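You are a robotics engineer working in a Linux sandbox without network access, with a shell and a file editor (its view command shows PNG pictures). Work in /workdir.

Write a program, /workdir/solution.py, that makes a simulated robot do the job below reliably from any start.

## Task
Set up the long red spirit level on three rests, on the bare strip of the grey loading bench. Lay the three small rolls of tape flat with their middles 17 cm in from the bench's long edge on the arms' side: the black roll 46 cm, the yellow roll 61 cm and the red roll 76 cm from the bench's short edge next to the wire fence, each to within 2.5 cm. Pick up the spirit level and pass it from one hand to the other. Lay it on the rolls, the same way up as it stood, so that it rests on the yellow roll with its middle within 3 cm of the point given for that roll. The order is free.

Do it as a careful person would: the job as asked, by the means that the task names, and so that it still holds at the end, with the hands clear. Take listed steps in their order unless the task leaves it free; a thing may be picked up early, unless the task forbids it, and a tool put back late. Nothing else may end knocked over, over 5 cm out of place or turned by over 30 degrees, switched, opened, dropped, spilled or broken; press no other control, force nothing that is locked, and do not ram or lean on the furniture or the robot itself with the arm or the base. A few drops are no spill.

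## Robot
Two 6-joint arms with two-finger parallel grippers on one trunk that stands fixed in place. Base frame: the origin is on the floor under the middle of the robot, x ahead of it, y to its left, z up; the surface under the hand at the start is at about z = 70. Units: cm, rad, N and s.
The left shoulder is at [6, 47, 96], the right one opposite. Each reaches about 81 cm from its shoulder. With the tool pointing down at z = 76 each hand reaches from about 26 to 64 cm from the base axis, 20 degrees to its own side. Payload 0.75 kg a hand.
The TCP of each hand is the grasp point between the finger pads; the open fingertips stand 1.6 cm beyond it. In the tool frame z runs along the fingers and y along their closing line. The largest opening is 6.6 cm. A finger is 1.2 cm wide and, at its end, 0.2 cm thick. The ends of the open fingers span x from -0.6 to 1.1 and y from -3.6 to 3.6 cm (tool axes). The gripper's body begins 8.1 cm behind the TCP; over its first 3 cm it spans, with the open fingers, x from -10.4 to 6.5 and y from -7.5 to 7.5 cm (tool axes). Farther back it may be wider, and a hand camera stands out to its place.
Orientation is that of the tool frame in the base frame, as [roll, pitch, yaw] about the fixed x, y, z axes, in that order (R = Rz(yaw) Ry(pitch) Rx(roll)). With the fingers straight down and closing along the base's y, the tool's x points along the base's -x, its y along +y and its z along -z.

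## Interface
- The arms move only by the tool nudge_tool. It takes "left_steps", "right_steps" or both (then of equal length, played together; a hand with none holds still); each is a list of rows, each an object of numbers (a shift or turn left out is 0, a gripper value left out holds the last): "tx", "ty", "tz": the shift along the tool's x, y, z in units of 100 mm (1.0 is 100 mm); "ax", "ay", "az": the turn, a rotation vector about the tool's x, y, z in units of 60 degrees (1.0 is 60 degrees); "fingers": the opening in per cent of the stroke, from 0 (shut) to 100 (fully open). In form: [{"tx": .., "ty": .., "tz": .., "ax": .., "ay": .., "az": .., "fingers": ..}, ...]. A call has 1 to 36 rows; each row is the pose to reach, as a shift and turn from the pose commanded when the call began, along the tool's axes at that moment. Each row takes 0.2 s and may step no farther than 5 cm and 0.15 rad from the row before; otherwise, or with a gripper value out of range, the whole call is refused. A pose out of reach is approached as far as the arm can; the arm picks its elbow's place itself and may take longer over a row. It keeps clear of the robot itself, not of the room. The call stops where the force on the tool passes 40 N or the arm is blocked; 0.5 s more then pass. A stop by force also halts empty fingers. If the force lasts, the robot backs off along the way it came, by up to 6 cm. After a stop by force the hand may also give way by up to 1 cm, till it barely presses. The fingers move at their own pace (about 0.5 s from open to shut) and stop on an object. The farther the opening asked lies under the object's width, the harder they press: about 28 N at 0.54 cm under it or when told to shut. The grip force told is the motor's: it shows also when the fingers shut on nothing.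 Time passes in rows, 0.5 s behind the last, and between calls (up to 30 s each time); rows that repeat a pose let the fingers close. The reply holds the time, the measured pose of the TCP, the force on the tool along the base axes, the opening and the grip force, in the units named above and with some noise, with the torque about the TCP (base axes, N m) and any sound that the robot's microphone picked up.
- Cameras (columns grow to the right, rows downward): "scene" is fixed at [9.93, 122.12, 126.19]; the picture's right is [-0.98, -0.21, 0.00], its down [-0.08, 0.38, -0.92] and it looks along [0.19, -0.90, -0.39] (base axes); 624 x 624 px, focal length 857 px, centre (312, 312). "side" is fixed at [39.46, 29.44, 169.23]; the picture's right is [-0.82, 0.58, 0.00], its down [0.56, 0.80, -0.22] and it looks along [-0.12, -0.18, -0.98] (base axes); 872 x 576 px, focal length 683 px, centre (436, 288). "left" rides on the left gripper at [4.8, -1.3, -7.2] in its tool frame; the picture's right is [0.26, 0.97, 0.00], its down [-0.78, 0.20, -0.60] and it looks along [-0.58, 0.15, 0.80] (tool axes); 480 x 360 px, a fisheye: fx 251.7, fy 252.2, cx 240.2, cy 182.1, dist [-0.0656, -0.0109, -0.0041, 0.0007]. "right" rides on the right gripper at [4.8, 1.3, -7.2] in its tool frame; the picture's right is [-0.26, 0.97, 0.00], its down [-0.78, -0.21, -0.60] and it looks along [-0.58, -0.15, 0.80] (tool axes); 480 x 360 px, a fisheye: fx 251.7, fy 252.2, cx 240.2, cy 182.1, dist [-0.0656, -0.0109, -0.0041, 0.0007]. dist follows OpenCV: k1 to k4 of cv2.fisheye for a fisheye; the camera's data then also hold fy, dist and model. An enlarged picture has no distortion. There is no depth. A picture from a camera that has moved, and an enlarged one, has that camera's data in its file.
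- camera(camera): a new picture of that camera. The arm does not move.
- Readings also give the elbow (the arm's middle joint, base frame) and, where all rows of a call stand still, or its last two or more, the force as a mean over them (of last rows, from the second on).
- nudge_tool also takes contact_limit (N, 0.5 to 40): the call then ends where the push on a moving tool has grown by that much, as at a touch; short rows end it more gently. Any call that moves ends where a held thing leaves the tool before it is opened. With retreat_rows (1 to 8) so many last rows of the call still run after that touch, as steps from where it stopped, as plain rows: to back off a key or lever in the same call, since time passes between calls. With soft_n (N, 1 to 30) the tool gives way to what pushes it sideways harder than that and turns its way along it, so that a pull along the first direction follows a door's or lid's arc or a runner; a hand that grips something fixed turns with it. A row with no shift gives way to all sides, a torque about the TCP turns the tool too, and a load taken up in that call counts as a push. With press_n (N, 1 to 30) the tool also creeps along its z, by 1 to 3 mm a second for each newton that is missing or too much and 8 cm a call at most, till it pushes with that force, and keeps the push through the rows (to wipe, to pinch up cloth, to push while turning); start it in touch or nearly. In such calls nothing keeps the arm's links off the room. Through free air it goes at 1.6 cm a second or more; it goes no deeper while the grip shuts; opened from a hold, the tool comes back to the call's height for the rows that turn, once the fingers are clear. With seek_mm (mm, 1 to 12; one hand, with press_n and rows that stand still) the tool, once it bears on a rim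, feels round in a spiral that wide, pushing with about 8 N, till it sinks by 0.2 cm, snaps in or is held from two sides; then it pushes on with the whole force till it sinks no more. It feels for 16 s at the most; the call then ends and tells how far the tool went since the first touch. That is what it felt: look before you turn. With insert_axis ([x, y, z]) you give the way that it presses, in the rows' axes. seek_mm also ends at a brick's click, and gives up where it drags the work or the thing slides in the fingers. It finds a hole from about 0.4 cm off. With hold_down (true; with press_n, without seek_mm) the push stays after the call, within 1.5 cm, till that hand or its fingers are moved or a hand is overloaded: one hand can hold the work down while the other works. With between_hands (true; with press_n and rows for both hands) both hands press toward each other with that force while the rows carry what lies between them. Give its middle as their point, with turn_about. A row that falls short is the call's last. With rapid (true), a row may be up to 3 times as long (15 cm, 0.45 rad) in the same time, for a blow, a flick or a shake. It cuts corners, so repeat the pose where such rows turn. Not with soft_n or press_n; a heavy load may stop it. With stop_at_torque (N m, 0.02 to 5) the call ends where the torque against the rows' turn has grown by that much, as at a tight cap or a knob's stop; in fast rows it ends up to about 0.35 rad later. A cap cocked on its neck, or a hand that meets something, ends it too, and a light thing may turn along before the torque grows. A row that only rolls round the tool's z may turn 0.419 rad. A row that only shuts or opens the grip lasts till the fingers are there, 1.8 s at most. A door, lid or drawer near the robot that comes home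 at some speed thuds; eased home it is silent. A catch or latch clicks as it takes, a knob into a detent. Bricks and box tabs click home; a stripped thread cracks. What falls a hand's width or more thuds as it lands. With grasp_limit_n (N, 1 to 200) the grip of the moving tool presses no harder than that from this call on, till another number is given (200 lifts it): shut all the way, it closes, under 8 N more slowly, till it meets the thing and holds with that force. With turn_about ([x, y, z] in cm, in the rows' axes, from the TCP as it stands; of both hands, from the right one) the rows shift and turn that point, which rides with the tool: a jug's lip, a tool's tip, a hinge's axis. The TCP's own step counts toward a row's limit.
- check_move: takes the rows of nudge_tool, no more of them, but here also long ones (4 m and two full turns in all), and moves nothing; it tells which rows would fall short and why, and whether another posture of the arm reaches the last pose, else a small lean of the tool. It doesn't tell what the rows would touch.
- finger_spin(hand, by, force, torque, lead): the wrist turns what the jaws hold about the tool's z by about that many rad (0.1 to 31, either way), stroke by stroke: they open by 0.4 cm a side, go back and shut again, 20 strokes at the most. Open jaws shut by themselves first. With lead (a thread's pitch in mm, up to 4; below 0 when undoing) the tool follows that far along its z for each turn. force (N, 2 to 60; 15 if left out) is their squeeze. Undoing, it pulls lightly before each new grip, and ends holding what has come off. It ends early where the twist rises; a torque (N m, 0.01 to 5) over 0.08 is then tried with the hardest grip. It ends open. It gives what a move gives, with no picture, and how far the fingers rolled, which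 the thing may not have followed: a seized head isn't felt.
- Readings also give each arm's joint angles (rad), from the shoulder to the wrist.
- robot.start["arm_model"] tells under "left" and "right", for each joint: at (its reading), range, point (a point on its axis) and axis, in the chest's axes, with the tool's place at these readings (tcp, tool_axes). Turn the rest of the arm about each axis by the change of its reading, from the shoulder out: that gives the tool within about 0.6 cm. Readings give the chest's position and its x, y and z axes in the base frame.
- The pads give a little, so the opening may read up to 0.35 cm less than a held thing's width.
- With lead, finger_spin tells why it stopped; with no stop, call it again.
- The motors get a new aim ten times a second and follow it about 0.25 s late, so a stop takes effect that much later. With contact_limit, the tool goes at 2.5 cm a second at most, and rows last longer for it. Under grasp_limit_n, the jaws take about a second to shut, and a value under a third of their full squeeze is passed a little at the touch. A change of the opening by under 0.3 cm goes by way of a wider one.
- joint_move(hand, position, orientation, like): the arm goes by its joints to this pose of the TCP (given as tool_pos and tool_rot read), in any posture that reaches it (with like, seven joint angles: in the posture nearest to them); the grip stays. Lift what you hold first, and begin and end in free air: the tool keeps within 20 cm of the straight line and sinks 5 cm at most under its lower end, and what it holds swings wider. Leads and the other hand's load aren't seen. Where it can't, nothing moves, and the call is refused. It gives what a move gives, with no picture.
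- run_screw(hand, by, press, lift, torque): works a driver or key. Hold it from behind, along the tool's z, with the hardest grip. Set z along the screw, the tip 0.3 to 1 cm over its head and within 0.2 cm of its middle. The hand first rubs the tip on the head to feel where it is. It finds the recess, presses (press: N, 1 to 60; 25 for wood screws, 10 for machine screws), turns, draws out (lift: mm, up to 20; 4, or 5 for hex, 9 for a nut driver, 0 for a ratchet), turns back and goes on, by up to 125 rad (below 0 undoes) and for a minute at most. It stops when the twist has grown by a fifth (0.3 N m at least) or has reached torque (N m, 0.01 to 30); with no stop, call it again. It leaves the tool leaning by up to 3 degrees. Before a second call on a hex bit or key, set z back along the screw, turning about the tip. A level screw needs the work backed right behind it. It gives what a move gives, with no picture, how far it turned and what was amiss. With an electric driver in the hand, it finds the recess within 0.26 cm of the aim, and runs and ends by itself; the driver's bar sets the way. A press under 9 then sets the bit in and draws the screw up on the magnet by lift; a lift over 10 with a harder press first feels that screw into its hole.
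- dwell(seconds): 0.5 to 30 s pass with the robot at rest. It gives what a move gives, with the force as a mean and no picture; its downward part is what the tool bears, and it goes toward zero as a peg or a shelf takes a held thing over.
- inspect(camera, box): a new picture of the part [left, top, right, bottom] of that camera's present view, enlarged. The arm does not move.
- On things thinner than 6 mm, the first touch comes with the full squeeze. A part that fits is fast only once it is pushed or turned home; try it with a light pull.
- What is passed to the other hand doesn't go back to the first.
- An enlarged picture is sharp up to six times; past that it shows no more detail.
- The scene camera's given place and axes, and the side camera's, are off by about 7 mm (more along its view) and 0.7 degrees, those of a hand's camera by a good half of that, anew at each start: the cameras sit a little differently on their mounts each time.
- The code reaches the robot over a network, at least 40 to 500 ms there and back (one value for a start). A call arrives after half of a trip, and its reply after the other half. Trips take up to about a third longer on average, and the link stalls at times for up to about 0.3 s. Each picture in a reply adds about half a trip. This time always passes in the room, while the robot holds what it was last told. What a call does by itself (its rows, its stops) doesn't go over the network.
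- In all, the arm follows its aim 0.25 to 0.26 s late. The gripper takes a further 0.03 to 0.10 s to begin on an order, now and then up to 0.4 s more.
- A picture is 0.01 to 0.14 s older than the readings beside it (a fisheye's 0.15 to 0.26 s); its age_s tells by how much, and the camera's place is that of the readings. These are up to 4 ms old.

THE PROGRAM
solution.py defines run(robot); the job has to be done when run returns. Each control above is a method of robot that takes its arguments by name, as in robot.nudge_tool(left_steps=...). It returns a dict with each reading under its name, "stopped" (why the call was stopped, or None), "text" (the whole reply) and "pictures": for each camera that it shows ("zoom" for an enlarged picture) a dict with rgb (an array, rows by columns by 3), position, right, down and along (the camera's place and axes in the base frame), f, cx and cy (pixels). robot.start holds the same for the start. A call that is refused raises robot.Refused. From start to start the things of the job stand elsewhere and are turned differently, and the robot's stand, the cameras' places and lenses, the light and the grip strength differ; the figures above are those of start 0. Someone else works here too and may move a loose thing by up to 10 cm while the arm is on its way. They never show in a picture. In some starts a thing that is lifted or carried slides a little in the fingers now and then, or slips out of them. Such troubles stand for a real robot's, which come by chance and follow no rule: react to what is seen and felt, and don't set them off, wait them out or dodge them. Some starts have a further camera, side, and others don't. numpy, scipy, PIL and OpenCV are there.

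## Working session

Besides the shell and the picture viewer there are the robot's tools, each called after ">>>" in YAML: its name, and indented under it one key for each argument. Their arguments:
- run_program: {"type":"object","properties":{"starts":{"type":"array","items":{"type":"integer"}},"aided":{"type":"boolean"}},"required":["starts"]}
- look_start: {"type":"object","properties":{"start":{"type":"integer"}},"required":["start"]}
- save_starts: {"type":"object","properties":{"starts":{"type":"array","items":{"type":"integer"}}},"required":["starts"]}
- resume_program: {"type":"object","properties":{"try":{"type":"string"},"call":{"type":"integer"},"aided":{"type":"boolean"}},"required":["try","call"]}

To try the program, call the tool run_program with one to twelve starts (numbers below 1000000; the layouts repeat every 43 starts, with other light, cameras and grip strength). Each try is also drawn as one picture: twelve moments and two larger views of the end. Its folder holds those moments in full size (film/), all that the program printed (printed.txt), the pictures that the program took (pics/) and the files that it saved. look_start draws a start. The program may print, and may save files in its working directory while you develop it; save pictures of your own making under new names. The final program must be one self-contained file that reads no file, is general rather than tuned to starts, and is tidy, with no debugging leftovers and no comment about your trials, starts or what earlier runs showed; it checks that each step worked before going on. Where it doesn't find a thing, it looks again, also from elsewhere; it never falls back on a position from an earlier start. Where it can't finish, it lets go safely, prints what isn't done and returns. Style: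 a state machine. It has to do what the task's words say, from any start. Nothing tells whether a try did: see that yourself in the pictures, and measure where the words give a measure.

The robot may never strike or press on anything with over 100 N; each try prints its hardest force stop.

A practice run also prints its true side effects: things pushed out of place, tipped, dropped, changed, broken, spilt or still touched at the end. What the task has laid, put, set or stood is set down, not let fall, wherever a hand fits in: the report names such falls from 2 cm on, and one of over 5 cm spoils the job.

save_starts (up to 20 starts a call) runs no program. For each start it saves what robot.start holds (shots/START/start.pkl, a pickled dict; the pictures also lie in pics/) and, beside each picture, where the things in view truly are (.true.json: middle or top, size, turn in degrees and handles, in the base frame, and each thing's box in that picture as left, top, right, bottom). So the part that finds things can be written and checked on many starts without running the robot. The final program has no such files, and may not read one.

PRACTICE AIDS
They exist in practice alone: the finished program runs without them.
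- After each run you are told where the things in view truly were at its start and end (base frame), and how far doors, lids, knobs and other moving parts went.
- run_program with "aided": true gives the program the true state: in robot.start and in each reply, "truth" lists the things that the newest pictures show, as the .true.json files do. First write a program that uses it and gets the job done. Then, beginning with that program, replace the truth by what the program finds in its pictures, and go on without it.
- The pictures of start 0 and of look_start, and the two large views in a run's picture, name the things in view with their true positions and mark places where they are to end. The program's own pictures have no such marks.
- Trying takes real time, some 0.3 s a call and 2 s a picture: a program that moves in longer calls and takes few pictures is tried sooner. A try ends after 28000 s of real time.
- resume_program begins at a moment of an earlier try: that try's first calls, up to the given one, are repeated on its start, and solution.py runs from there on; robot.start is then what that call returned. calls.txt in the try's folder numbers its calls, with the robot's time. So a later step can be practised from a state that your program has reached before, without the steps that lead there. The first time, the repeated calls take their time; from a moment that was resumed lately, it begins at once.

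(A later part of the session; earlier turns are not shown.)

```bash
cd /workdir && wc -l src/*.py && cat src/p1_head.py src/p2_vision.py
```

```text
  139 src/p1_head.py
  313 src/p2_vision.py
  225 src/p3_arm.py
  227 src/p4_scene.py
  268 src/p5_plan.py
  324 src/p6_job.py
 1496 total
"""Lay three rolls of tape in a row on the bench, pass the spirit level from hand to hand and rest it on them.

Units are cm and rad, in the robot's base frame. The hand cameras find the things and the bench's
edges, and the same pictures calibrate the arms' joint offsets. The job itself is a state machine (Job).
"""
import contextlib
import enum
import itertools
import math
from collections import namedtuple

import cv2
import numpy as np
from scipy.spatial import KDTree
from scipy.spatial.transform import Rotation

# The task's measures: from the bench's edge on the arms' side, and from its edge at the fence (to the right).
GOAL_INSET = 17.0
GOAL_ALONG = {"black": 46.0, "yellow": 61.0, "red": 76.0}
ROLLS, LEVEL = tuple(GOAL_ALONG), "level"

# Sizes of the things.
BENCH_TOP, BENCH_LENGTH, STRIP_DEPTH = 70.0, 122.0, 30.0
TRAY_TOP, CELLS_INSET, CELLS_TOP = 80.0, 34.5, 95.5
PLATE_FRONT, PLATE_TOP = 16.5, 83.0
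ROLL_RADIUS, ROLL_HOLE, ROLL_HEIGHT = 3.1, 1.7, 1.9
LEVEL_HALF = np.array([22.5, 1.1, 2.6])
LEVEL_RED, LEVEL_NOTCH = 21.65, 2.35

# The gripper. Finger points are (x, distance out from the pad, z) in the tool frame.
FULL_OPENING, TIP, WRIST = 6.6, 1.6, -20.0
HAND_BOXES = (([-3.0, -7.5, -11.0], [3.0, 7.5, -8.1]),  # the fingers' rail
              ([-11.5, -2.6, -15.0], [-3.0, 2.6, -8.8]),  # the bracket on its front
              ([3.0, -2.6, -9.5], [6.8, 2.6, -7.6]),  # the camera
              ([3.5, -2.6, -7.6], [5.8, 2.6, -6.2]),  # its lens
              ([-3.5, -3.5, -23.0], [3.5, 3.5, -11.0]))  # the wrist
FINGER_HULL = np.array([[x, y, z] for z, xs, ys in ((TIP, (-0.3, 0.85), (0.0, 0.3)), (-3.5, (-2.3, 2.4), (0.2, 2.4)),
                                                    (-8.0, (-3.0, 3.0), (0.3, 2.6))) for x in xs for y in ys])
FINGER_EDGES = (([-0.17, 0.0, TIP], [0.8, 0.0, TIP], [0.0, -1.0, 0.3]),
                ([-0.17, 0.0, TIP], [-1.04, 0.23, -0.9], [-1.0, -1.0, 0.0]),
                ([0.8, 0.22, TIP], [1.31, 1.29, -0.9], [1.0, 1.0, 0.5]))

UP = np.array([0.0, 0.0, 1.0])
Pose = namedtuple("Pose", "pos axes")


# ---------------------------------------------------------------- geometry

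def turn(vector):
    """The rotation matrix of a rotation vector."""
    return cv2.Rodrigues(np.asarray(vector, float))[0]


def turn_of(matrix):
    """The rotation vector of a rotation matrix."""
    return Rotation.from_matrix(matrix).as_rotvec()


def compose(outer, inner):
    return Pose(outer.pos + outer.axes @ inner.pos, outer.axes @ inner.axes)


def inverse(pose):
    return Pose(-pose.axes.T @ pose.pos, pose.axes.T)


def place(pose, points):
    """Points given in a pose's own frame, in the outer frame."""
    return np.asarray(points, float) @ pose.axes.T + pose.pos


def within(pose, points):
    """Points of the outer frame, in a pose's own frame."""
    return (np.asarray(points, float) - pose.pos) @ pose.axes


def shifted(pose, shift):
    return Pose(pose.pos + shift, pose.axes)


def backed(tool, distance):
    return shifted(tool, -distance * tool.axes[:, 2])


def blend(first, second, part):
    return Pose(first.pos + part * (second.pos - first.pos),
                first.axes @ turn(part * turn_of(first.axes.T @ second.axes)))


def flat_pose(x, y, z, yaw=0.0):
    return Pose(np.array([x, y, z], float), turn(yaw * UP))


def yaw_of(pose):
    return math.atan2(pose.axes[1, 0], pose.axes[0, 0])


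def tipped(pose, angle):
    """A pose turned about its own x."""
    return Pose(pose.pos, pose.axes @ turn([angle, 0.0, 0.0]))


def tip_of(pose):
    """How far a pose is turned about its own x, to the nearest quarter turn."""
    return round(math.atan2(pose.axes[2, 1], pose.axes[2, 2]) / (math.pi / 2)) * math.pi / 2


def effort(first, second):
    """The length of the way between two poses, with a turn counted like a shift."""
    return max(np.linalg.norm(second.pos - first.pos), 30.0 * np.linalg.norm(turn_of(first.axes.T @ second.axes)))


def tool_axes(heading, lean):
    """Fingers down, leaning forward toward a heading; the hand camera looks that way."""
    return turn(heading * UP) @ turn([0.0, -lean, 0.0]) @ np.diag([-1.0, 1.0, -1.0])


def unit(vectors):
    return vectors / np.maximum(np.linalg.norm(vectors, axis=-1, keepdims=True), 1e-9)


def apart(first, second):
    """Distance in the horizontal plane."""
    return float(np.hypot(first[0] - second[0], first[1] - second[1]))


def ramp(values, low, high):
    return np.clip((values - low) / (high - low), 0.0, 1.0)


def box_points(low, high, step):
    """A grid of points that fills a box."""
    lines = [np.linspace(a, b, max(2, round((b - a) / step) + 1)) for a, b in zip(low, high)]
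    return np.array(list(itertools.product(*lines)))


def finger_points(points, opening, side):
    return (np.asarray(points, float) + [0.0, opening / 2, 0.0]) * [1.0, side, 1.0]


# ---------------------------------------------------------------- pictures

Fit = namedtuple("Fit", "pose support count pixels")
ROLL_SUPPORT = {"black": 0.68, "yellow": 0.62, "red": 0.5}


def sample(image, pixels):
    pixels = np.asarray(pixels, np.float32)
    grid = pixels if pixels.ndim == 3 else pixels[None]
    values = cv2.remap(image, grid[..., 0], grid[..., 1], cv2.INTER_LINEAR)
    return values if pixels.ndim == 3 else values[0]


def flat_grid(xs, ys, z):
    return np.stack(np.broadcast_arrays(xs[:, None], ys[None, :], z), axis=-1)


class View:
    """A picture, its camera model and the best estimate of where the camera was (pose)."""

    def __init__(self, picture):
        left, _, right = np.linalg.svd(np.column_stack([picture["right"], picture["down"], picture["along"]]))
        self.read = self.pose = Pose(np.array(picture["position"], float), left @ right)
        self.focal = np.array([picture["f"], picture.get("fy", picture["f"])], float)
        self.centre = np.array([picture["cx"], picture["cy"]], float) - 0.5
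        self.fisheye = np.array(picture["dist"], float) if picture.get("model") == "fisheye" else None
        rgb = cv2.GaussianBlur(np.asarray(picture["rgb"], np.float32), (0, 0), 0.7)
        rows, columns = np.indices(rgb.shape[:2])
        self.free = np.zeros(rgb.shape[:2], np.float32)
        self.free[3:-3, 3:-3] = 1.0
        if self.fisheye is not None:
            self.free[np.hypot(columns - self.centre[0], rows - self.centre[1]) > 0.92 * self.focal[0]] = 0.0
        self.tone = rgb / self.bench_colour(rgb)
        red, green, blue = np.moveaxis(self.tone, 2, 0)
        self.pale = self.tone.min(axis=2)
        self.redness = (red - green) / (red + green + 0.1)
        self.yellowness = (np.minimum(red, green) - blue) / (np.minimum(red, green) + blue + 0.1)

    @property
    def plain(self):
        """The searched area without its red and yellow parts."""
        return self.free * (self.redness < 0.1) * (self.yellowness < 0.2)

    def bench_colour(self, rgb):
        """The colour of the bench, which is the palest large area at its height in front of the robot."""
        pixels = self.project(flat_grid(np.arange(25.0, 60.0), np.arange(-50.0, 50.0), BENCH_TOP)).reshape(-1, 2)
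        colours = sample(rgb, pixels)[sample(self.free, pixels) > 0.99]
        if len(colours) < 30:
            colours = rgb[self.free > 0]
        low, high = np.percentile(colours.min(axis=1), [65, 90])
        chosen = colours[(colours.min(axis=1) >= low) & (colours.min(axis=1) <= high)]
        return np.maximum(np.median(chosen, axis=0), 1.0)

    def to_pixels(self, local):
        """Pixels of points given in the camera's own frame."""
        radius = np.maximum(np.hypot(local[..., 0], local[..., 1]), 1e-9)
        angle = np.minimum(np.arctan2(radius, local[..., 2]), 1.45)
        if self.fisheye is None:
            spread = np.tan(angle)
        else:
            spread = angle * np.polyval(np.r_[self.fisheye[::-1], 1.0], angle ** 2)
        return local[..., :2] * (spread / radius)[..., None] * self.focal + self.centre

    def project(self, points):
        return self.to_pixels(within(self.pose, points))

    def rays(self, pixels):
        """Unit rays of pixels, in the camera's own frame."""
        offset = (pixels - self.centre) / self.focal
        spread = np.linalg.norm(offset, axis=-1)
        angle = np.arctan(spread)
        if self.fisheye is not None:
            for _ in range(12):
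                angle = spread / np.polyval(np.r_[self.fisheye[::-1], 1.0], angle ** 2)
        return np.column_stack([unit(offset) * np.sin(angle)[:, None], np.cos(angle)])

    def hide(self, corners, margin):
        """Takes the picture of a convex body out of the area that is searched."""
        points = np.vstack([np.linspace(a, b, 8) for a, b in itertools.combinations(corners, 2)])
        hull = cv2.convexHull(self.project(points).astype(np.int32))
        cv2.fillConvexPoly(self.free, hull, 0.0)
        cv2.polylines(self.free, [hull], True, 0.0, 2 * margin)

    def sees(self, points):
        return sample(self.free, self.project(points)) > 0.99


def straight_edge(start, end, outward, step):
    """Points of an outline, with the direction along it and the one out of the thing."""
    start, end = np.asarray(start, float), np.asarray(end, float)
    count = max(2, round(float(np.linalg.norm(end - start)) / step))
    points = start + (end - start) * ((np.arange(count) + 0.5) / count)[:, None]
    return np.stack(np.broadcast_arrays(points, unit(end - start), np.asarray(outward, float)))


def match_edges(view, image, outline, reach, least):
    """Looks across an outline for the steepest outward rise. Gives pixels, normals, and masks: seen, matched."""
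    points, along, outward = outline
    pixels = view.project(points)
    normals = unit(view.project(points + 0.02 * along) - pixels)[:, ::-1] * [1.0, -1.0]
    normals *= np.sign(np.sum((view.project(points + 0.02 * outward) - pixels) * normals, axis=1))[:, None]
    offsets = np.arange(-reach - 1.5, reach + 1.6, 0.5)
    track = pixels[:, None] + offsets[None, :, None] * normals[:, None]
    profile, free = sample(image, track), sample(view.free, track) > 0.99
    rise = (profile[:, 4:] - profile[:, :-4]) * (free[:, 4:] & free[:, :-4])
    best, index = np.clip(rise.argmax(axis=1), 1, rise.shape[1] - 2), np.arange(len(points))
    before, peak, after = rise[index, best - 1], rise[index, best], rise[index, best + 1]
    offset = offsets[2:-2][best] + 0.25 * (after - before) / np.maximum(2 * peak - before - after, 1e-6)
    middle = len(offsets) // 2
    seen = free[:, middle - 3:middle + 4].all(axis=1)
    matched = seen & (peak > least) & (np.minimum(before, after) > 0) & (peak >= np.maximum(before, after))
    return pixels + np.where(matched, offset, 0.0)[:, None] * normals, normals, seen, matched


def fit_outline(view, image, outline_of, start, freedom, reaches, least):
    """Moves a thing until its outline lies on the edges in the picture.

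    outline_of gives the outline in the thing's frame for an eye in that frame; freedom holds how far it may
    shift along, and turn about, its own axes. Support is the share of the visible outline that found an edge.
    """
    freedom = np.asarray(freedom, float)
    change = np.zeros(6)

    def moved(values):
        return compose(start, Pose((values * freedom)[:3], turn((values * freedom)[3:])))

    for reach in reaches:
        pose = moved(change)
        local = outline_of(within(pose, view.pose.pos))
        outline = place(pose, local[0]), local[1] @ pose.axes.T, local[2] @ pose.axes.T
        pixels, normals, seen, matched = match_edges(view, image, outline, reach, least)
        if matched.sum() < 5:
            return Fit(start, 0.0, 0, pixels[matched])
        points, pixels, normals = local[0][matched], pixels[matched], normals[matched]

        def misses(values):
            return np.sum((view.project(place(moved(values), points)) - pixels) * normals, axis=1)

        for _ in range(4):
            miss = misses(change)
            slopes = np.column_stack([(misses(change + 1e-3 * step) - miss) / 1e-3 for step in np.eye(6)])
            weighted = slopes / (1 + (miss / max(0.6, reach / 3)) ** 2)[:, None]
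            change -= np.linalg.solve(weighted.T @ slopes + np.eye(6), weighted.T @ miss + change)
    close = np.abs(misses(change)) < 1.2
    return Fit(moved(change), close.sum() / seen.sum(), int(close.sum()), pixels[close])


def find_fingers(view, tool, opening):
    """Where the fingertips show the tool to be, as a shift along its own axes; None where they don't show."""
    outline = np.concatenate([straight_edge(finger_points(a, opening, side), finger_points(b, opening, side),
                                            np.multiply(out, [1.0, side, 1.0]), 0.2)[:, 1:-1]
                              for side in (-1, 1) for a, b, out in FINGER_EDGES], axis=1)
    fit = fit_outline(view, view.tone[..., 1].copy(), lambda eye: outline, tool, [0.5, 0.5, 0.5, 0, 0, 0],
                      (24, 14, 7, 3, 2), 0.1)
    return within(tool, fit.pose.pos) if fit.support > 0.7 else None


def roll_outline(eye):
    angles = np.arange(48) * 2 * math.pi / 48
    outward = np.column_stack([np.cos(angles), np.sin(angles), 0 * angles])
    points = ROLL_RADIUS * outward
    points[outward @ eye < ROLL_RADIUS, 2] = ROLL_HEIGHT
    return np.stack([points, np.cross(UP, outward), outward])


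def ring_mean(values, free, inner, outer, step):
    """The mean of a map over a ring round each of its cells, and the share of that ring which is in view."""
    span = np.arange(-math.ceil(outer / step), math.ceil(outer / step) + 1) * step
    radius = np.hypot(span[:, None], span[None, :])
    kernel = ((radius >= inner) & (radius <= outer)).astype(np.float32)
    share = cv2.filter2D(free, -1, kernel / kernel.sum(), borderType=cv2.BORDER_CONSTANT)
    total = cv2.filter2D(values * free, -1, kernel / kernel.sum(), borderType=cv2.BORDER_CONSTANT)
    return total / np.maximum(share, 0.05), share


def find_roll(view, colour, area):
    """The roll of a colour, lying flat within (x, x, y, y): a Fit with the middle of its underside, or None."""
    step = 0.2
    xs, ys = np.arange(area[0] - 5, area[1] + 5, step), np.arange(area[2] - 5, area[3] + 5, step)
    pixels = view.project(flat_grid(xs, ys, BENCH_TOP + ROLL_HEIGHT))
    free = (sample(view.free, pixels) > 0.99).astype(np.float32)
    if colour == "black":
        tone = sample(view.tone, pixels)
        tape = ramp(-tone.max(axis=2), -0.75, -0.55) * ramp(-np.ptp(tone, axis=2), -0.2, -0.1)
        core = ramp(tone[..., 0] - tone[..., 2], 0.04, 0.16) * ramp(-sample(view.redness, pixels), -0.25, -0.15)
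        unlike = 1 - ring_mean(core, free, ROLL_HOLE, ROLL_HOLE + 0.35, step)[0]
    else:
        tape = (ramp(sample(view.redness, pixels), 0.15, 0.28) if colour == "red" else
                ramp(sample(view.yellowness, pixels), 0.15, 0.3) * ramp(sample(view.tone, pixels)[..., 0], 0.4, 0.7))
        unlike = ring_mean(tape, free, 0.0, ROLL_HOLE - 0.3, step)[0]
    body, share = ring_mean(tape, free, ROLL_HOLE + 0.55, ROLL_RADIUS - 0.15, step)
    around = ring_mean(tape, free, ROLL_RADIUS + 0.4, ROLL_RADIUS + 1.2, step)[0]
    score = (body - 0.8 * unlike - 0.6 * around) * ramp(share, 0.25, 0.6)
    for _ in range(3):
        row, column = np.unravel_index(score.argmax(), score.shape)
        if score[row, column] < 0.15:
            break
        guess = flat_pose(xs[row], ys[column], BENCH_TOP)
        size = view.focal[0] / np.linalg.norm(guess.pos - view.pose.pos)
        fit = fit_outline(view, view.pale, roll_outline, guess, [1, 1, 1, 0, 0, 0], (max(3.0, 0.7 * size), 3, 2), 0.06)
        if fit.support > ROLL_SUPPORT[colour] and fit.count >= 16 and np.linalg.norm(fit.pose.pos - guess.pos) < 3.0:
            return fit
        score[np.hypot(xs[:, None] - xs[row], ys[None, :] - ys[column]) < 2.0] = 0.0
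    return None


def level_outline(eye):
    """The outline of the level's red part; its x runs along it and its z through the vial."""
    edges, step = [], min(0.8, 0.05 * float(np.linalg.norm(eye)))
    facing = {(axis, sign): sign * eye[axis] > LEVEL_HALF[axis] for axis in (1, 2) for sign in (-1, 1)}
    for side, top, end in itertools.product((-1, 1), repeat=3):
        corner = LEVEL_HALF * [0, side, top]
        if facing[1, side] != facing[2, top]:
            near = LEVEL_NOTCH + 0.5 if top > 0 else 0.0
            edges.append(straight_edge(corner + [end * near, 0, 0], corner + [end * (LEVEL_RED - 0.5), 0, 0],
                                       [0, side, top], step))
    for (axis, sign), end in itertools.product([key for key in facing if facing[key]], (-1, 1)):
        middle = np.array([end * LEVEL_RED, 0.0, 0.0]) + sign * LEVEL_HALF[axis] * np.eye(3)[axis]
        half = 0.8 * LEVEL_HALF[3 - axis] * np.eye(3)[3 - axis]
        edges.append(straight_edge(middle - half, middle + half, [end, 0, 0], 0.5))
    if facing[2, 1] and abs(eye[0]) > LEVEL_NOTCH:
        rim = np.array([math.copysign(LEVEL_NOTCH, eye[0]), 0.0, LEVEL_HALF[2]])
        edges.append(straight_edge(rim - [0, 0.4, 0], rim + [0, 0.4, 0], [-rim[0], 0, 0], 0.3))
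    return np.concatenate(edges, axis=1) if edges else np.zeros((3, 1, 3))


def centre_level(view, guess, near):
    """Slides the level along its axis to where its ends and its vial show, else to a point. Gives a score too."""
    step = 0.3
    run = np.arange(-110.0, 110.0, step)
    body, vial = (place(guess, run[:, None] * [1.0, 0.0, 0.0] + height * UP) for height in (2.1, 1.4))
    red = np.sign(sample(view.redness, view.project(body)) - 0.22) * view.sees(body)
    green = (sample(view.yellowness * (view.redness < 0.02), view.project(vial)) > 0.3) * view.sees(vial)
    reach = np.abs(np.arange(-90, 91)) * step
    score = (np.convolve(red, (reach > LEVEL_NOTCH) * np.sign(LEVEL_RED - reach), "same")
             + 5.0 * np.convolve(green, np.maximum(1.0 - (reach / 3.0) ** 2, 0.0), "same")
             - 0.6 * np.abs(run - within(guess, near)[0]))
    return score.max(), shifted(guess, run[score.argmax()] * guess.axes[:, 0])


def fit_level(view, guess, freedom):
    """The level near a pose: a Fit, or None."""
    fit = fit_outline(view, -view.redness, level_outline, guess, freedom, (20, 10, 5), 0.05)
    fit = fit_outline(view, -view.redness, level_outline, centre_level(view, fit.pose, guess.pos)[1], freedom, (8, 4, 2), 0.05)
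    return fit if fit.support > 0.55 and fit.count >= 25 else None


def find_level(view, area, near, base, lying):
    """The level on a surface at the height base, standing or else lying on a side: a Fit, or None."""
    step = 0.3
    height, width = 2 * LEVEL_HALF[[1, 2] if lying else [2, 1]]
    xs, ys = np.arange(area[0], area[1], step), np.arange(area[2], area[3], step)
    red = ((view.redness > 0.22) * view.free).astype(np.float32)
    solid = np.logical_and.reduce([sample(red, view.project(flat_grid(xs, ys, base + part * height))) > 0.5
                                   for part in (0.1, 0.5, 0.9)])
    cells = flat_grid(xs, ys, base)[solid][:, :2]
    if len(cells) * step ** 2 < 6 * width:
        return None
    bands = []
    for yaw in np.radians(np.arange(0.0, 180.0, 1.0)):
        across = cells @ [-math.sin(yaw), math.cos(yaw)]
        counts = np.convolve(np.bincount(((across - across.min()) / step).astype(int)), np.ones(round(width / step)))
        bands.append((counts.max(), yaw, across.min() + (counts.argmax() + 1) * step - width / 2))
    _, yaw, across = max(bands)
    line = flat_pose(-across * math.sin(yaw), across * math.cos(yaw), base + height / 2, yaw)
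    tips = (-math.pi / 2, math.pi / 2) if lying else (0.0,)
    _, guess = max((centre_level(view, tipped(line, tip), near) for tip in tips), key=lambda option: option[0])
    return fit_level(view, guess, [1.0, 0.03, 1.5, 0.0, 0.1, 0.002] if lying else [1.0, 1.5, 0.03, 0.0, 0.002, 0.1])


def vial_size(view):
    """The area in pixels of the level's vial, from close by."""
    green = ((view.yellowness > 0.3) & (view.redness < 0.0) & (view.free > 0)).astype(np.uint8)
    blobs = cv2.findContours(green, cv2.RETR_EXTERNAL, cv2.CHAIN_APPROX_SIMPLE)[0]
    parts = [blob for blob in blobs if cv2.contourArea(blob) > 100.0]
    return cv2.contourArea(cv2.convexHull(np.vstack(parts))) if parts else 0.0


def bench_begins(view, edge, along, across):
    """How surely the bench begins at each point of a grid round an edge, which has the bench toward its y."""
    outer, inner = (view.project(place(edge, flat_grid(along, across + side, 0.0))) for side in (-0.5, 0.5))
    usable = (sample(view.plain, outer) > 0.99) & (sample(view.plain, inner) > 0.99)
    pale = sample(view.pale, inner)
    return usable * ramp(pale - sample(view.pale, outer), 0.04, 0.16) * ramp(pale, 0.6, 0.8)


def find_bench_edge(view, edge, length, slack):
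    """Pixels of one of the bench's edges, or None. The edge runs along the pose's x; the bench lies toward its y."""
    step = 0.25
    along, across = np.arange(1.0, length - 1.0, 0.5), np.arange(-slack - 0.5, slack + 0.6, step)
    rise = bench_begins(view, edge, along, across)
    rows, columns = np.nonzero(rise)
    if len(rows) < 20:
        return None
    lines = []
    for slope in np.arange(-1.0, 1.001, 0.025) * min(0.16, 0.02 * slack):
        offset = across[columns] - slope * along[rows]
        votes = np.convolve(np.bincount(((offset - offset.min()) / step).astype(int), rise[rows, columns]), [1, 2, 1], "same")
        lines.append((votes.max(), slope, offset.min() + (votes.argmax() + 0.5) * step))
    _, slope, offset = max(lines)
    guess = compose(edge, flat_pose(0.0, offset, 0.0, math.atan(slope)))
    outline = straight_edge([1.0, 0, 0], [length - 1.0, 0, 0], [0, -1, 0], 1.0)
    points = place(guess, outline[0])
    keep = np.linalg.norm(points - view.pose.pos, axis=1) < 50.0
    for side in (-0.8, 0.8):
        keep &= sample(view.plain, view.project(points + side * guess.axes[:, 1])) > 0.99
    keep &= sample(view.pale, view.project(points + 0.8 * guess.axes[:, 1])) > 0.65
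    if keep.sum() < 10:
        return None
    fit = fit_outline(view, -view.pale, lambda eye: outline[:, keep], guess, [0, 1.0, 0, 0, 0, 0.05], (4, 2), 0.05)
    return fit.pixels if fit.support > 0.5 and fit.count >= 10 else None
```

```bash
cd /workdir && cat src/p3_arm.py src/p4_scene.py
```

```text
# ---------------------------------------------------------------- arms

JOINTS = [0, 1, 3, 4, 5, 6]
# Friction and weight make a joint lag. By this much its command leads while it turns backward, and forward:
# in any posture, more for each cm that the hand is out from the shoulder, and more again with the level in hand.
LEAD = np.array([[-0.003, 0.002, -0.011, -0.003, -0.004, -0.003], [0.003, 0.01, 0.003, 0.003, 0.004, 0.003]])
LEAD_PER_CM = np.array([[0.0, -7.4e-4, 0.0, 0.0, 0.0, 0.0], [0.0, -1.4e-4, 0.0, 0.0, 0.0, 0.0]])
LOADED_LEAD_PER_CM = np.array([[0.0, -2.6e-4, -7e-5, 0.0, 0.0, 0.0], [0.0, -1.6e-4, -9e-5, 0.0, 0.0, 0.0]])
SAG_PER_CM = np.array([0.0, -2e-4, -7e-5, 0.0, 0.0, 0.0])  # the lead at the start, and after a stop
STRETCHED = 4.5  # with less reach to spare, friction under load reads as a force great enough to stop the arm
MAX_ROWS, MAX_ROW_SHIFT, MAX_ROW_TURN = 36, 4.7, 0.135


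class Trouble(Exception):
    """A step didn't work."""


class Overload(Trouble):
    """The robot stopped a move for the force on the tool."""


class Arm:
    """One arm: its kinematics, its last readings and the errors that the pictures showed in them."""

    def __init__(self, start, name):
        model, chest = start["arm_model"][name], np.array(start["chest position"], float)
        left, _, right = np.linalg.svd(np.array(model["tool_axes"], float).T)
        self.name, self.side = name, 1.0 if name == "left" else -1.0
        self.zero, self.limits = np.array(model["at"])[JOINTS], np.array(model["range"])[JOINTS]
        self.points, self.hinges = np.array(model["point"])[JOINTS] + chest, unit(np.array(model["axis"])[JOINTS])
        self.home = Pose(np.array(model["tcp"]) + chest, left @ right)
        self.errors = np.zeros(12)  # six joint offsets, the shift of the arm's foot, the turn of its camera
        self.finger_shifts = []
        self.loaded = False  # whether it bears the level
        self.read(start)
        self.command = self.resting_command()  # the commanded pose, as joint angles

    def read(self, reply):
        tool = Pose(np.array(reply[self.name + "_tool_pos"], float),
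                    Rotation.from_euler("xyz", reply[self.name + "_tool_rot"]).as_matrix())
        joints = np.array(reply[self.name + "_joint angles"], float)[JOINTS]
        refined = self.solve_chain(tool, joints)
        self.joints = joints if refined is None or np.abs(refined - joints).max() > 0.01 else refined
        self.opening = float(reply[self.name + "_width"])

    def chain(self, joints):
        """The tool's pose at these joint angles, and a point on each joint's axis and its direction."""
        link, points, hinges = Pose(np.zeros(3), np.eye(3)), [], []
        for point, hinge, angle in zip(self.points, self.hinges, joints - self.zero):
            points.append(place(link, point))
            hinges.append(link.axes @ hinge)
            rotation = turn(hinge * angle)
            link = compose(link, Pose(point - rotation @ point, rotation))
        return compose(link, self.home), np.array(points), np.array(hinges)

    def solve_chain(self, goal, joints):
        lever = 20.0
        for _ in range(30):
            tool, points, hinges = self.chain(joints)
            miss = np.r_[goal.pos - tool.pos, lever * turn_of(goal.axes @ tool.axes.T)]
            if np.linalg.norm(miss) < 0.005:
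                return joints
            slopes = np.vstack([np.cross(hinges, tool.pos - points).T, lever * hinges.T])
            step = np.linalg.solve(slopes.T @ slopes + 0.3 * np.eye(6), slopes.T @ miss)
            joints = np.clip(joints + step * min(1.0, 0.5 / np.abs(step).max()), *self.limits.T)
        return None

    def solve(self, goal, seed):
        """The joint readings at which the tool truly is at a pose, or None."""
        joints = self.solve_chain(shifted(goal, -self.errors[6:9]), seed + self.errors[:6])
        return None if joints is None else joints - self.errors[:6]

    def tool_at(self, joints):
        return shifted(self.chain(joints + self.errors[:6])[0], self.errors[6:9])

    @property
    def tool(self):
        """Where the tool truly is."""
        return self.tool_at(self.joints)

    def camera(self, joints, mount):
        """The camera's true pose, and its shift and turn for each of the errors."""
        tool, points, hinges = self.chain(joints + self.errors[:6])
        tip, rotation = TIP * UP, turn(self.errors[9:])
        shift = np.median(self.finger_shifts, axis=0) if self.finger_shifts else np.zeros(3)
        pose = compose(tool, Pose(tip + rotation @ (mount.pos - shift - tip), rotation @ mount.axes))
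        turns = np.vstack([hinges, np.zeros((3, 3)), tool.axes.T])
        shifts = np.vstack([np.cross(hinges, pose.pos - points), np.eye(3),
                            np.cross(tool.axes.T, pose.pos - place(tool, tip))])
        return shifted(pose, self.errors[6:9]), shifts, turns

    def spare_reach(self, goal):
        """How much farther the arm could stretch from a pose."""
        span = np.linalg.norm(self.points[2] - self.points[1]) + np.linalg.norm(self.points[4] - self.points[2])
        return span - np.linalg.norm(place(goal, WRIST * UP) - self.points[1]) - 1.2

    def posture(self, goal):
        """Joint readings for a pose with the elbow up and room to move in every joint, or None."""
        if self.spare_reach(goal) < 0.0:
            return None
        joints = self.solve(goal, self.zero)
        if joints is None or joints[4] < 0.3 or np.min(np.abs(joints[:, None] - self.limits)) < 0.04:
            return None
        return joints

    def reach(self, joints):
        return apart(self.chain(joints)[0].pos, self.points[1])

    def leads(self, joints, load):
        return LEAD + self.reach(joints) * (LEAD_PER_CM + load * LOADED_LEAD_PER_CM)

    def resting_command(self):
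        return self.joints + self.reach(self.joints) * SAG_PER_CM

    def idle_command(self):
        """The command under which the arm neither moves nor presses, also when its load comes or goes."""
        return self.joints + self.leads(self.joints, 0.5 * self.loaded).mean(axis=0)

    def commands(self, waypoints, speed, press=False):
        """Commands that lead the tool through the waypoints in straight lines. With press, any excess lead is kept."""
        poses, last = [], self.tool
        for goal in waypoints:
            spare = min(self.spare_reach(last), self.spare_reach(goal)) if self.loaded else math.inf
            pace = min(speed, 1.2 + 3.0 * max(spare - STRETCHED + 1.5, 0.0))
            count = max(1, math.ceil(effort(last, goal) / (0.2 * pace)))
            poses += [blend(last, goal, (index + 1) / count) for index in range(count)]
            last = goal
        if len(poses) > 1:
            poses.insert(-1, blend(poses[-2], poses[-1], 0.67))
        joints, lead = self.joints, np.clip(self.command - self.joints, *self.leads(self.joints, self.loaded))
        excess, commands = press * (self.command - joints - lead), []
        for pose in poses:
            reached = self.solve(pose, joints)
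            if reached is None:
                raise Trouble(f"the {self.name} hand can't reach its way")
            joints, lead = reached, np.clip(lead + 8.0 * (reached - joints), *self.leads(reached, self.loaded))
            commands.append(joints + lead + excess)
        return commands

    def thickened(self, commands):
        """Some commands, with more put in wherever a step is too long for one row."""
        result = []
        for before, after in zip([self.command] + commands, commands):
            step = compose(inverse(self.chain(before)[0]), self.chain(after)[0])
            parts = max(np.linalg.norm(step.pos) / MAX_ROW_SHIFT, np.linalg.norm(turn_of(step.axes)) / MAX_ROW_TURN, 1.0)
            result += list(np.linspace(before, after, math.ceil(parts) + 1)[1:])
        return result

    def row(self, command, opening):
        step = compose(inverse(self.chain(self.command)[0]), self.chain(command)[0])
        values = np.r_[step.pos / 10.0, turn_of(step.axes) / math.radians(60.0)]
        row = dict(zip(("tx", "ty", "tz", "ax", "ay", "az"), values.tolist()))
        if opening is not None:
            row["fingers"] = float(np.clip(100.0 * opening / FULL_OPENING, 0.0, 100.0))
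        return row


class Body:
    """The robot's two arms and its cameras."""

    def __init__(self, robot):
        self.robot = robot
        self.left, self.right = self.arms = [Arm(robot.start, name) for name in ("left", "right")]

    def other(self, arm):
        return self.left if arm is self.right else self.right

    def call(self, control, **arguments):
        try:
            reply = getattr(self.robot, control)(**arguments)
        except self.robot.Refused as refusal:
            raise Trouble(f"{control} was refused: {refusal}") from refusal
        if "left_tool_pos" in reply:
            for arm in self.arms:
                arm.read(reply)
        return reply

    def nudge(self, commands, openings):
        """Plays one command and opening per row. Raises Trouble where the robot stops."""
        rows = {arm.name + "_steps": list(map(arm.row, commands[arm], openings)) for arm in commands}
        stopped = self.call("nudge_tool", **rows)["stopped"]
        for arm in commands:
            arm.command = arm.resting_command() if stopped else commands[arm][-1]
        if stopped:
            raise (Overload if "force" in stopped else Trouble)(stopped)

    def play(self, plans, opening=None):
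        """Plays each arm's commands side by side, and holds the last for one more row."""
        plans = {arm: arm.thickened(plan) for arm, plan in plans.items()}
        count = max(map(len, plans.values())) + 1
        plans = {arm: plan + plan[-1:] * (count - len(plan)) for arm, plan in plans.items()}
        for first in range(0, count, MAX_ROWS):
            self.nudge({arm: plan[first:first + MAX_ROWS] for arm, plan in plans.items()}, [opening] * MAX_ROWS)

    def move(self, arm, waypoints, speed, opening=None, press=False):
        """Leads an arm through waypoints at a speed in cm/s. Near full stretch friction alone may stop it; it then goes on."""
        for tries_left in (2, 1, 0):
            legs = list(zip([arm.tool] + waypoints, waypoints))
            try:
                return self.play({arm: arm.commands(waypoints, speed, press)}, opening)
            except Overload:
                if not tries_left or press or arm.spare_reach(arm.tool) > STRETCHED + 1.0:
                    raise
            waypoints = waypoints[np.argmin([effort(a, arm.tool) + effort(arm.tool, b) - effort(a, b) for a, b in legs]):]

    def settle(self, arm, goal, tolerance):
        """Takes up what is left of the way to a pose, without pressing hard. Gives the distance that remains."""
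        misses = [np.linalg.norm(arm.tool.pos - goal.pos)]
        with contextlib.suppress(Overload):
            while misses[-1] > tolerance and len(misses) < 5 and sum(misses[1:]) < 1.2:
                self.move(arm, [goal], 5.0, press=True)
                misses.append(np.linalg.norm(arm.tool.pos - goal.pos))
        return np.linalg.norm(arm.tool.pos - goal.pos)

    def relax(self, arm):
        self.play({arm: [arm.idle_command()]})

    def fingers(self, arm, *openings):
        """Moves the fingers through some openings, with the arm at rest."""
        self.nudge({arm: [arm.command] * (len(openings) + 1)}, openings + openings[-1:])

    def picture(self, camera):
        self.call("dwell", seconds=0.5)
        return View(self.call("camera", camera=camera)["pictures"][camera])


# ---------------------------------------------------------------- what the pictures show

ERROR_SPREAD = np.array([0.03, 0.02, 0.02, 0.07, 0.05, 0.07, 0.4, 0.4, 0.5, 0.007, 0.007, 0.007])
LEVEL_CORNERS = box_points(-LEVEL_HALF, LEVEL_HALF, 100.0)
ROLL_POINTS = roll_outline(np.zeros(3))[0, ::3] * [1.0, 1.0, 0.0]
CLOTH_GRID = flat_grid(np.arange(20.0, 70.0, 0.7), np.arange(-70.0, 70.0, 0.7), BENCH_TOP + ROLL_HEIGHT).reshape(-1, 3)
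# The bench's long edge, its end at the fence and its other end, seen from its corner at the fence, with their lengths.
EDGES = ((flat_pose(0.0, BENCH_LENGTH, 0.0, -math.pi / 2), BENCH_LENGTH), (flat_pose(0.0, 0.0, 0.0), STRIP_DEPTH),
         (flat_pose(STRIP_DEPTH, BENCH_LENGTH, 0.0, math.pi), STRIP_DEPTH))


class Shot:
    """A picture from a hand camera, and what was measured in it."""

    def __init__(self, arm, view):
        self.arm, self.view, self.joints = arm, view, arm.joints
        self.mount = compose(inverse(arm.chain(arm.joints)[0]), view.read)
        self.unhidden = view.free
        self.marks = {}  # number of a roll's resting place: the vector from the camera to it
        self.edges = {}  # number of one of the bench's edges: rays along it
        self.level = None

    def camera(self):
        return self.arm.camera(self.joints, self.mount)

    def on_bench(self, local):
        """Where a line of sight meets the bench."""
        camera = self.camera()[0]
        sight = camera.axes @ local
        return (camera.pos + sight * (BENCH_TOP - camera.pos[2]) / sight[2])[:2]


class Scene:
    """The bench and the things on it. Each new picture also refines the errors of the arms' readings."""

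    def __init__(self, body):
        self.body = body
        self.bench = flat_pose(30.0, -BENCH_LENGTH / 2, BENCH_TOP)  # its corner at the fence; a first guess
        self.slack = 15.0  # how far from that its edges are looked for
        self.shots = []
        self.marks = []  # places where a roll has been seen at rest
        self.mark_of = {}
        self.level = None
        self.level_rests = [(BENCH_TOP, False)]  # the ways it may rest: (height of its underside, on a side)
        self.last_known = {}  # thing: its pose when track of it was lost
        self.cloth = np.zeros(len(CLOTH_GRID), bool)

    def pose(self, thing):
        """Where a thing is, or None."""
        if thing == LEVEL:
            return self.level
        return flat_pose(*self.marks[self.mark_of[thing]], BENCH_TOP) if thing in self.mark_of else None

    def pose_in(self, shot, thing):
        """Where one picture alone puts a thing, or None."""
        if thing == LEVEL:
            return shot.level
        local = shot.marks.get(self.mark_of.get(thing))
        return None if local is None else flat_pose(*shot.on_bench(local), BENCH_TOP)

    def goal(self, thing):
        if thing == LEVEL:
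            return compose(self.goal("yellow"), flat_pose(0.0, 0.0, ROLL_HEIGHT + LEVEL_HALF[2], math.pi / 2))
        return compose(self.bench, flat_pose(GOAL_INSET, GOAL_ALONG[thing], 0.0))

    def forget(self, thing, near):
        """A thing has to be seen anew; it is expected near a pose."""
        self.last_known[thing] = near
        self.mark_of.pop(thing, None)
        if thing == LEVEL:
            self.level = None

    def rolls_under(self, level):
        poses = {colour: self.pose(colour) or self.last_known.get(colour) for colour in ROLLS}
        return [colour for colour, pose in poses.items() if pose is not None
                and np.all(np.abs(within(tipped(level, -tip_of(level)), pose.pos)[:2]) < [LEVEL_HALF[0], ROLL_RADIUS - 0.6])]

    def area(self):
        corners = place(self.bench, [[x, y, 0] for x in (0, STRIP_DEPTH) for y in (0, BENCH_LENGTH)])
        low, high = corners.min(axis=0) - self.slack, corners.max(axis=0) + self.slack
        return low[0], high[0], low[1], high[1]

    def shoot(self, arm):
        """Takes a picture with a hand's camera, and leaves the fingers of both hands out of it."""
        view = self.body.picture(arm.name)
        shot = Shot(arm, view)
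        shift = find_fingers(view, arm.chain(arm.joints)[0], arm.opening) if arm.opening > FULL_OPENING - 0.3 else None
        if shift is not None:
            arm.finger_shifts.append(shift)
        view.pose = shot.camera()[0]
        for hand, side in itertools.product(self.body.arms, (-1, 1)):
            corners = place(hand.tool, finger_points(FINGER_HULL, hand.opening, side))
            if hand is arm or within(view.pose, corners)[:, 2].min() > 3.0:
                view.hide(corners, 4 if arm.finger_shifts else 14)
        return shot

    def measure(self, shot):
        """Finds the level, the bench's edges, the rolls and the cloth in a picture."""
        view = shot.view
        view.pose, view.free = shot.camera()[0], shot.unhidden.copy()
        shot.marks, shot.edges = {}, {}
        self.measure_level(shot)
        if self.level is not None:
            view.hide(place(self.level, LEVEL_CORNERS), 2)
        for index, (edge, length) in enumerate(EDGES if self.slack < 5.0 else EDGES[:1]):
            pixels = find_bench_edge(view, compose(self.bench, edge), length, min(self.slack, 2.0) if index else self.slack)
            if pixels is not None:
                shot.edges[index] = view.rays(pixels)
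        for colour in ROLLS:
            self.measure_roll(shot, colour)
        seen = view.sees(CLOTH_GRID) & (np.linalg.norm(CLOTH_GRID - view.pose.pos, axis=1) < 35.0)
        self.cloth[seen] = sample(view.yellowness, view.project(CLOTH_GRID))[seen] > 0.4
        if self.pose("yellow"):
            self.cloth[np.linalg.norm(CLOTH_GRID - self.pose("yellow").pos, axis=1) < 2 * ROLL_RADIUS] = False
        if shot not in self.shots:
            self.shots.append(shot)

    def measure_level(self, shot):
        known = self.level or self.last_known.get(LEVEL) or self.goal(LEVEL)
        options = []
        for base, lying in self.level_rests:
            fit = find_level(shot.view, self.area(), known.pos, base, lying)
            if fit and (len(self.level_rests) == 1 or bool(self.rolls_under(fit.pose)) == (base > BENCH_TOP)):
                as_before = abs(fit.pose.pos[2] - known.pos[2]) < 0.7 and tip_of(fit.pose) == tip_of(known)
                options.append((fit.support + 0.15 * as_before, fit))
        fit = max(options, key=lambda option: option[0])[1] if options else None
        shot.level = fit.pose if fit else None
        if fit and (self.level is None or fit.count >= 40 or (fit.support > 0.8 and effort(fit.pose, known) > 2.5)):
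            self.level = fit.pose

    def measure_roll(self, shot, colour):
        view, known = shot.view, self.pose(colour)
        fit = find_roll(view, colour, self.area())
        if fit is None:
            if known and np.linalg.norm(known.pos - view.pose.pos) < 30.0 and view.sees(place(known, ROLL_POINTS)).all():
                self.forget(colour, known)
            return
        local = within(view.pose, fit.pose.pos)
        distance, spot = np.linalg.norm(local), shot.on_bench(local)
        if distance < 50.0:
            if known is None or apart(known.pos, spot) > 0.015 * distance + 0.35 * self.slack:
                self.mark_of[colour] = len(self.marks)
                self.marks.append(spot)
            shot.marks[self.mark_of[colour]] = local

    def equations(self, shot, size):
        """How far a picture's measurements miss, and how that changes with each unknown, both in spreads."""
        camera, shifts, turns = shot.camera()
        first = 12 * self.body.arms.index(shot.arm)

        def block(weights, sights, targets):
            slopes = np.zeros((len(weights), size))
            slopes[:, first:first + 12] = weights @ shifts.T + np.cross(sights, weights) @ turns.T
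            return np.sum(weights * (camera.pos + sights - targets), axis=1), slopes

        for mark, local in shot.marks.items():
            sight = camera.axes @ local
            distance, aside = np.linalg.norm(sight), unit(np.cross(sight, [0.0, 1.0, 0.0]))
            spreads = [0.06 + 0.003 * distance] * 2 + [0.1 + 0.0007 * distance ** 2]
            weights = np.array([aside, np.cross(unit(sight), aside), unit(sight)]) / np.array(spreads)[:, None]
            misses, slopes = block(weights, sight, np.r_[self.marks[mark], BENCH_TOP])
            slopes[:, 27 + 2 * mark:29 + 2 * mark] = -weights[:, :2]
            yield misses, slopes
        for index, local in shot.edges.items():
            edge, rays = compose(self.bench, EDGES[index][0]), local @ camera.axes.T
            sights = rays * ((BENCH_TOP - camera.pos[2]) / rays[:, 2])[:, None]
            weights = edge.axes[:, 1] - np.outer(rays @ edge.axes[:, 1] / rays[:, 2], UP)
            spreads = (0.06 + 0.003 * np.linalg.norm(sights, axis=1)) * math.sqrt(len(rays) / 4)
            weights /= (np.linalg.norm(weights, axis=1) * spreads)[:, None]
            misses, slopes = block(weights, sights, edge.pos)
            slopes[:, 24:26] = -weights[:, :2]
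            slopes[:, 26] = -np.cross(camera.pos + sights - self.bench.pos, weights)[:, 2]
            yield misses, slopes

    def adjust(self, tolerances=(4.0, 2.0, 2.0)):
        """Fits the arms' errors, the bench and the rolls' places to all pictures, with little weight on outliers."""
        size = 27 + 2 * len(self.marks)
        spread = np.r_[ERROR_SPREAD, ERROR_SPREAD, 20.0, 20.0, 0.1, np.full(size - 27, 20.0)]
        for tolerance in tolerances:
            normal = np.diag(1 / spread ** 2)
            pull = np.r_[self.body.left.errors, self.body.right.errors, np.zeros(size - 24)] / spread ** 2
            for shot in self.shots:
                for misses, slopes in self.equations(shot, size):
                    weight = 1 / (1 + np.sum(misses ** 2) / tolerance ** 2)
                    normal += weight * slopes.T @ slopes
                    pull += weight * slopes.T @ misses
            step = -np.linalg.solve(normal, pull)
            for index, arm in enumerate(self.body.arms):
                arm.errors = arm.errors + step[12 * index:12 * index + 12]
            self.bench = flat_pose(*(self.bench.pos[:2] + step[24:26]), BENCH_TOP, yaw_of(self.bench) + step[26])
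            self.marks = [mark + change for mark, change in zip(self.marks, step[27:].reshape(-1, 2))]

    def find_ends(self):
        """Slides the bench lengthwise to where all pictures together show its two ends.

        A line on the floor or the fence may pass for an end from one place, but not from all.
        """
        shifts = np.arange(-15.0, 15.1, 0.25)
        votes = np.zeros(len(shifts))
        for shot, (index, sign) in itertools.product(self.shots, ((1, 1.0), (2, -1.0))):
            shot.view.pose = shot.camera()[0]
            rise = bench_begins(shot.view, compose(self.bench, EDGES[index][0]), np.arange(1.0, STRIP_DEPTH - 1.0), sign * shifts)
            votes += np.convolve(np.minimum(rise.sum(axis=0), 10.0), np.bartlett(11), "same")
        self.bench = compose(self.bench, flat_pose(0.0, shifts[votes.argmax()], 0.0))

    def calibrate(self, shots):
        """Works out a set of first pictures: roughly, and then again with the errors known."""
        for self.slack, tolerances in ((15.0, (200.0, 60.0, 20.0, 8.0, 4.0, 2.0)), (4.0, (8.0, 4.0, 2.0)), (1.5, (4.0, 2.0))):
            self.marks, self.mark_of = [], {}
            for shot in shots:
                self.measure(shot)
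            self.adjust(tolerances)
            if self.slack > 5.0:
                self.find_ends()

    def look(self, arm):
        shot = self.shoot(arm)
        self.measure(shot)
        self.adjust()
        return shot

    def follow_level(self, arm, guess):
        """Where a hand's camera shows the level that the other one holds; None if not near the guess."""
        fit = fit_level(self.shoot(arm).view, guess, [1.0, 0.5, 0.3, 0.03, 0.03, 0.03])
        return fit.pose if fit and np.linalg.norm(fit.pose.pos - guess.pos) < 3.0 else None
```

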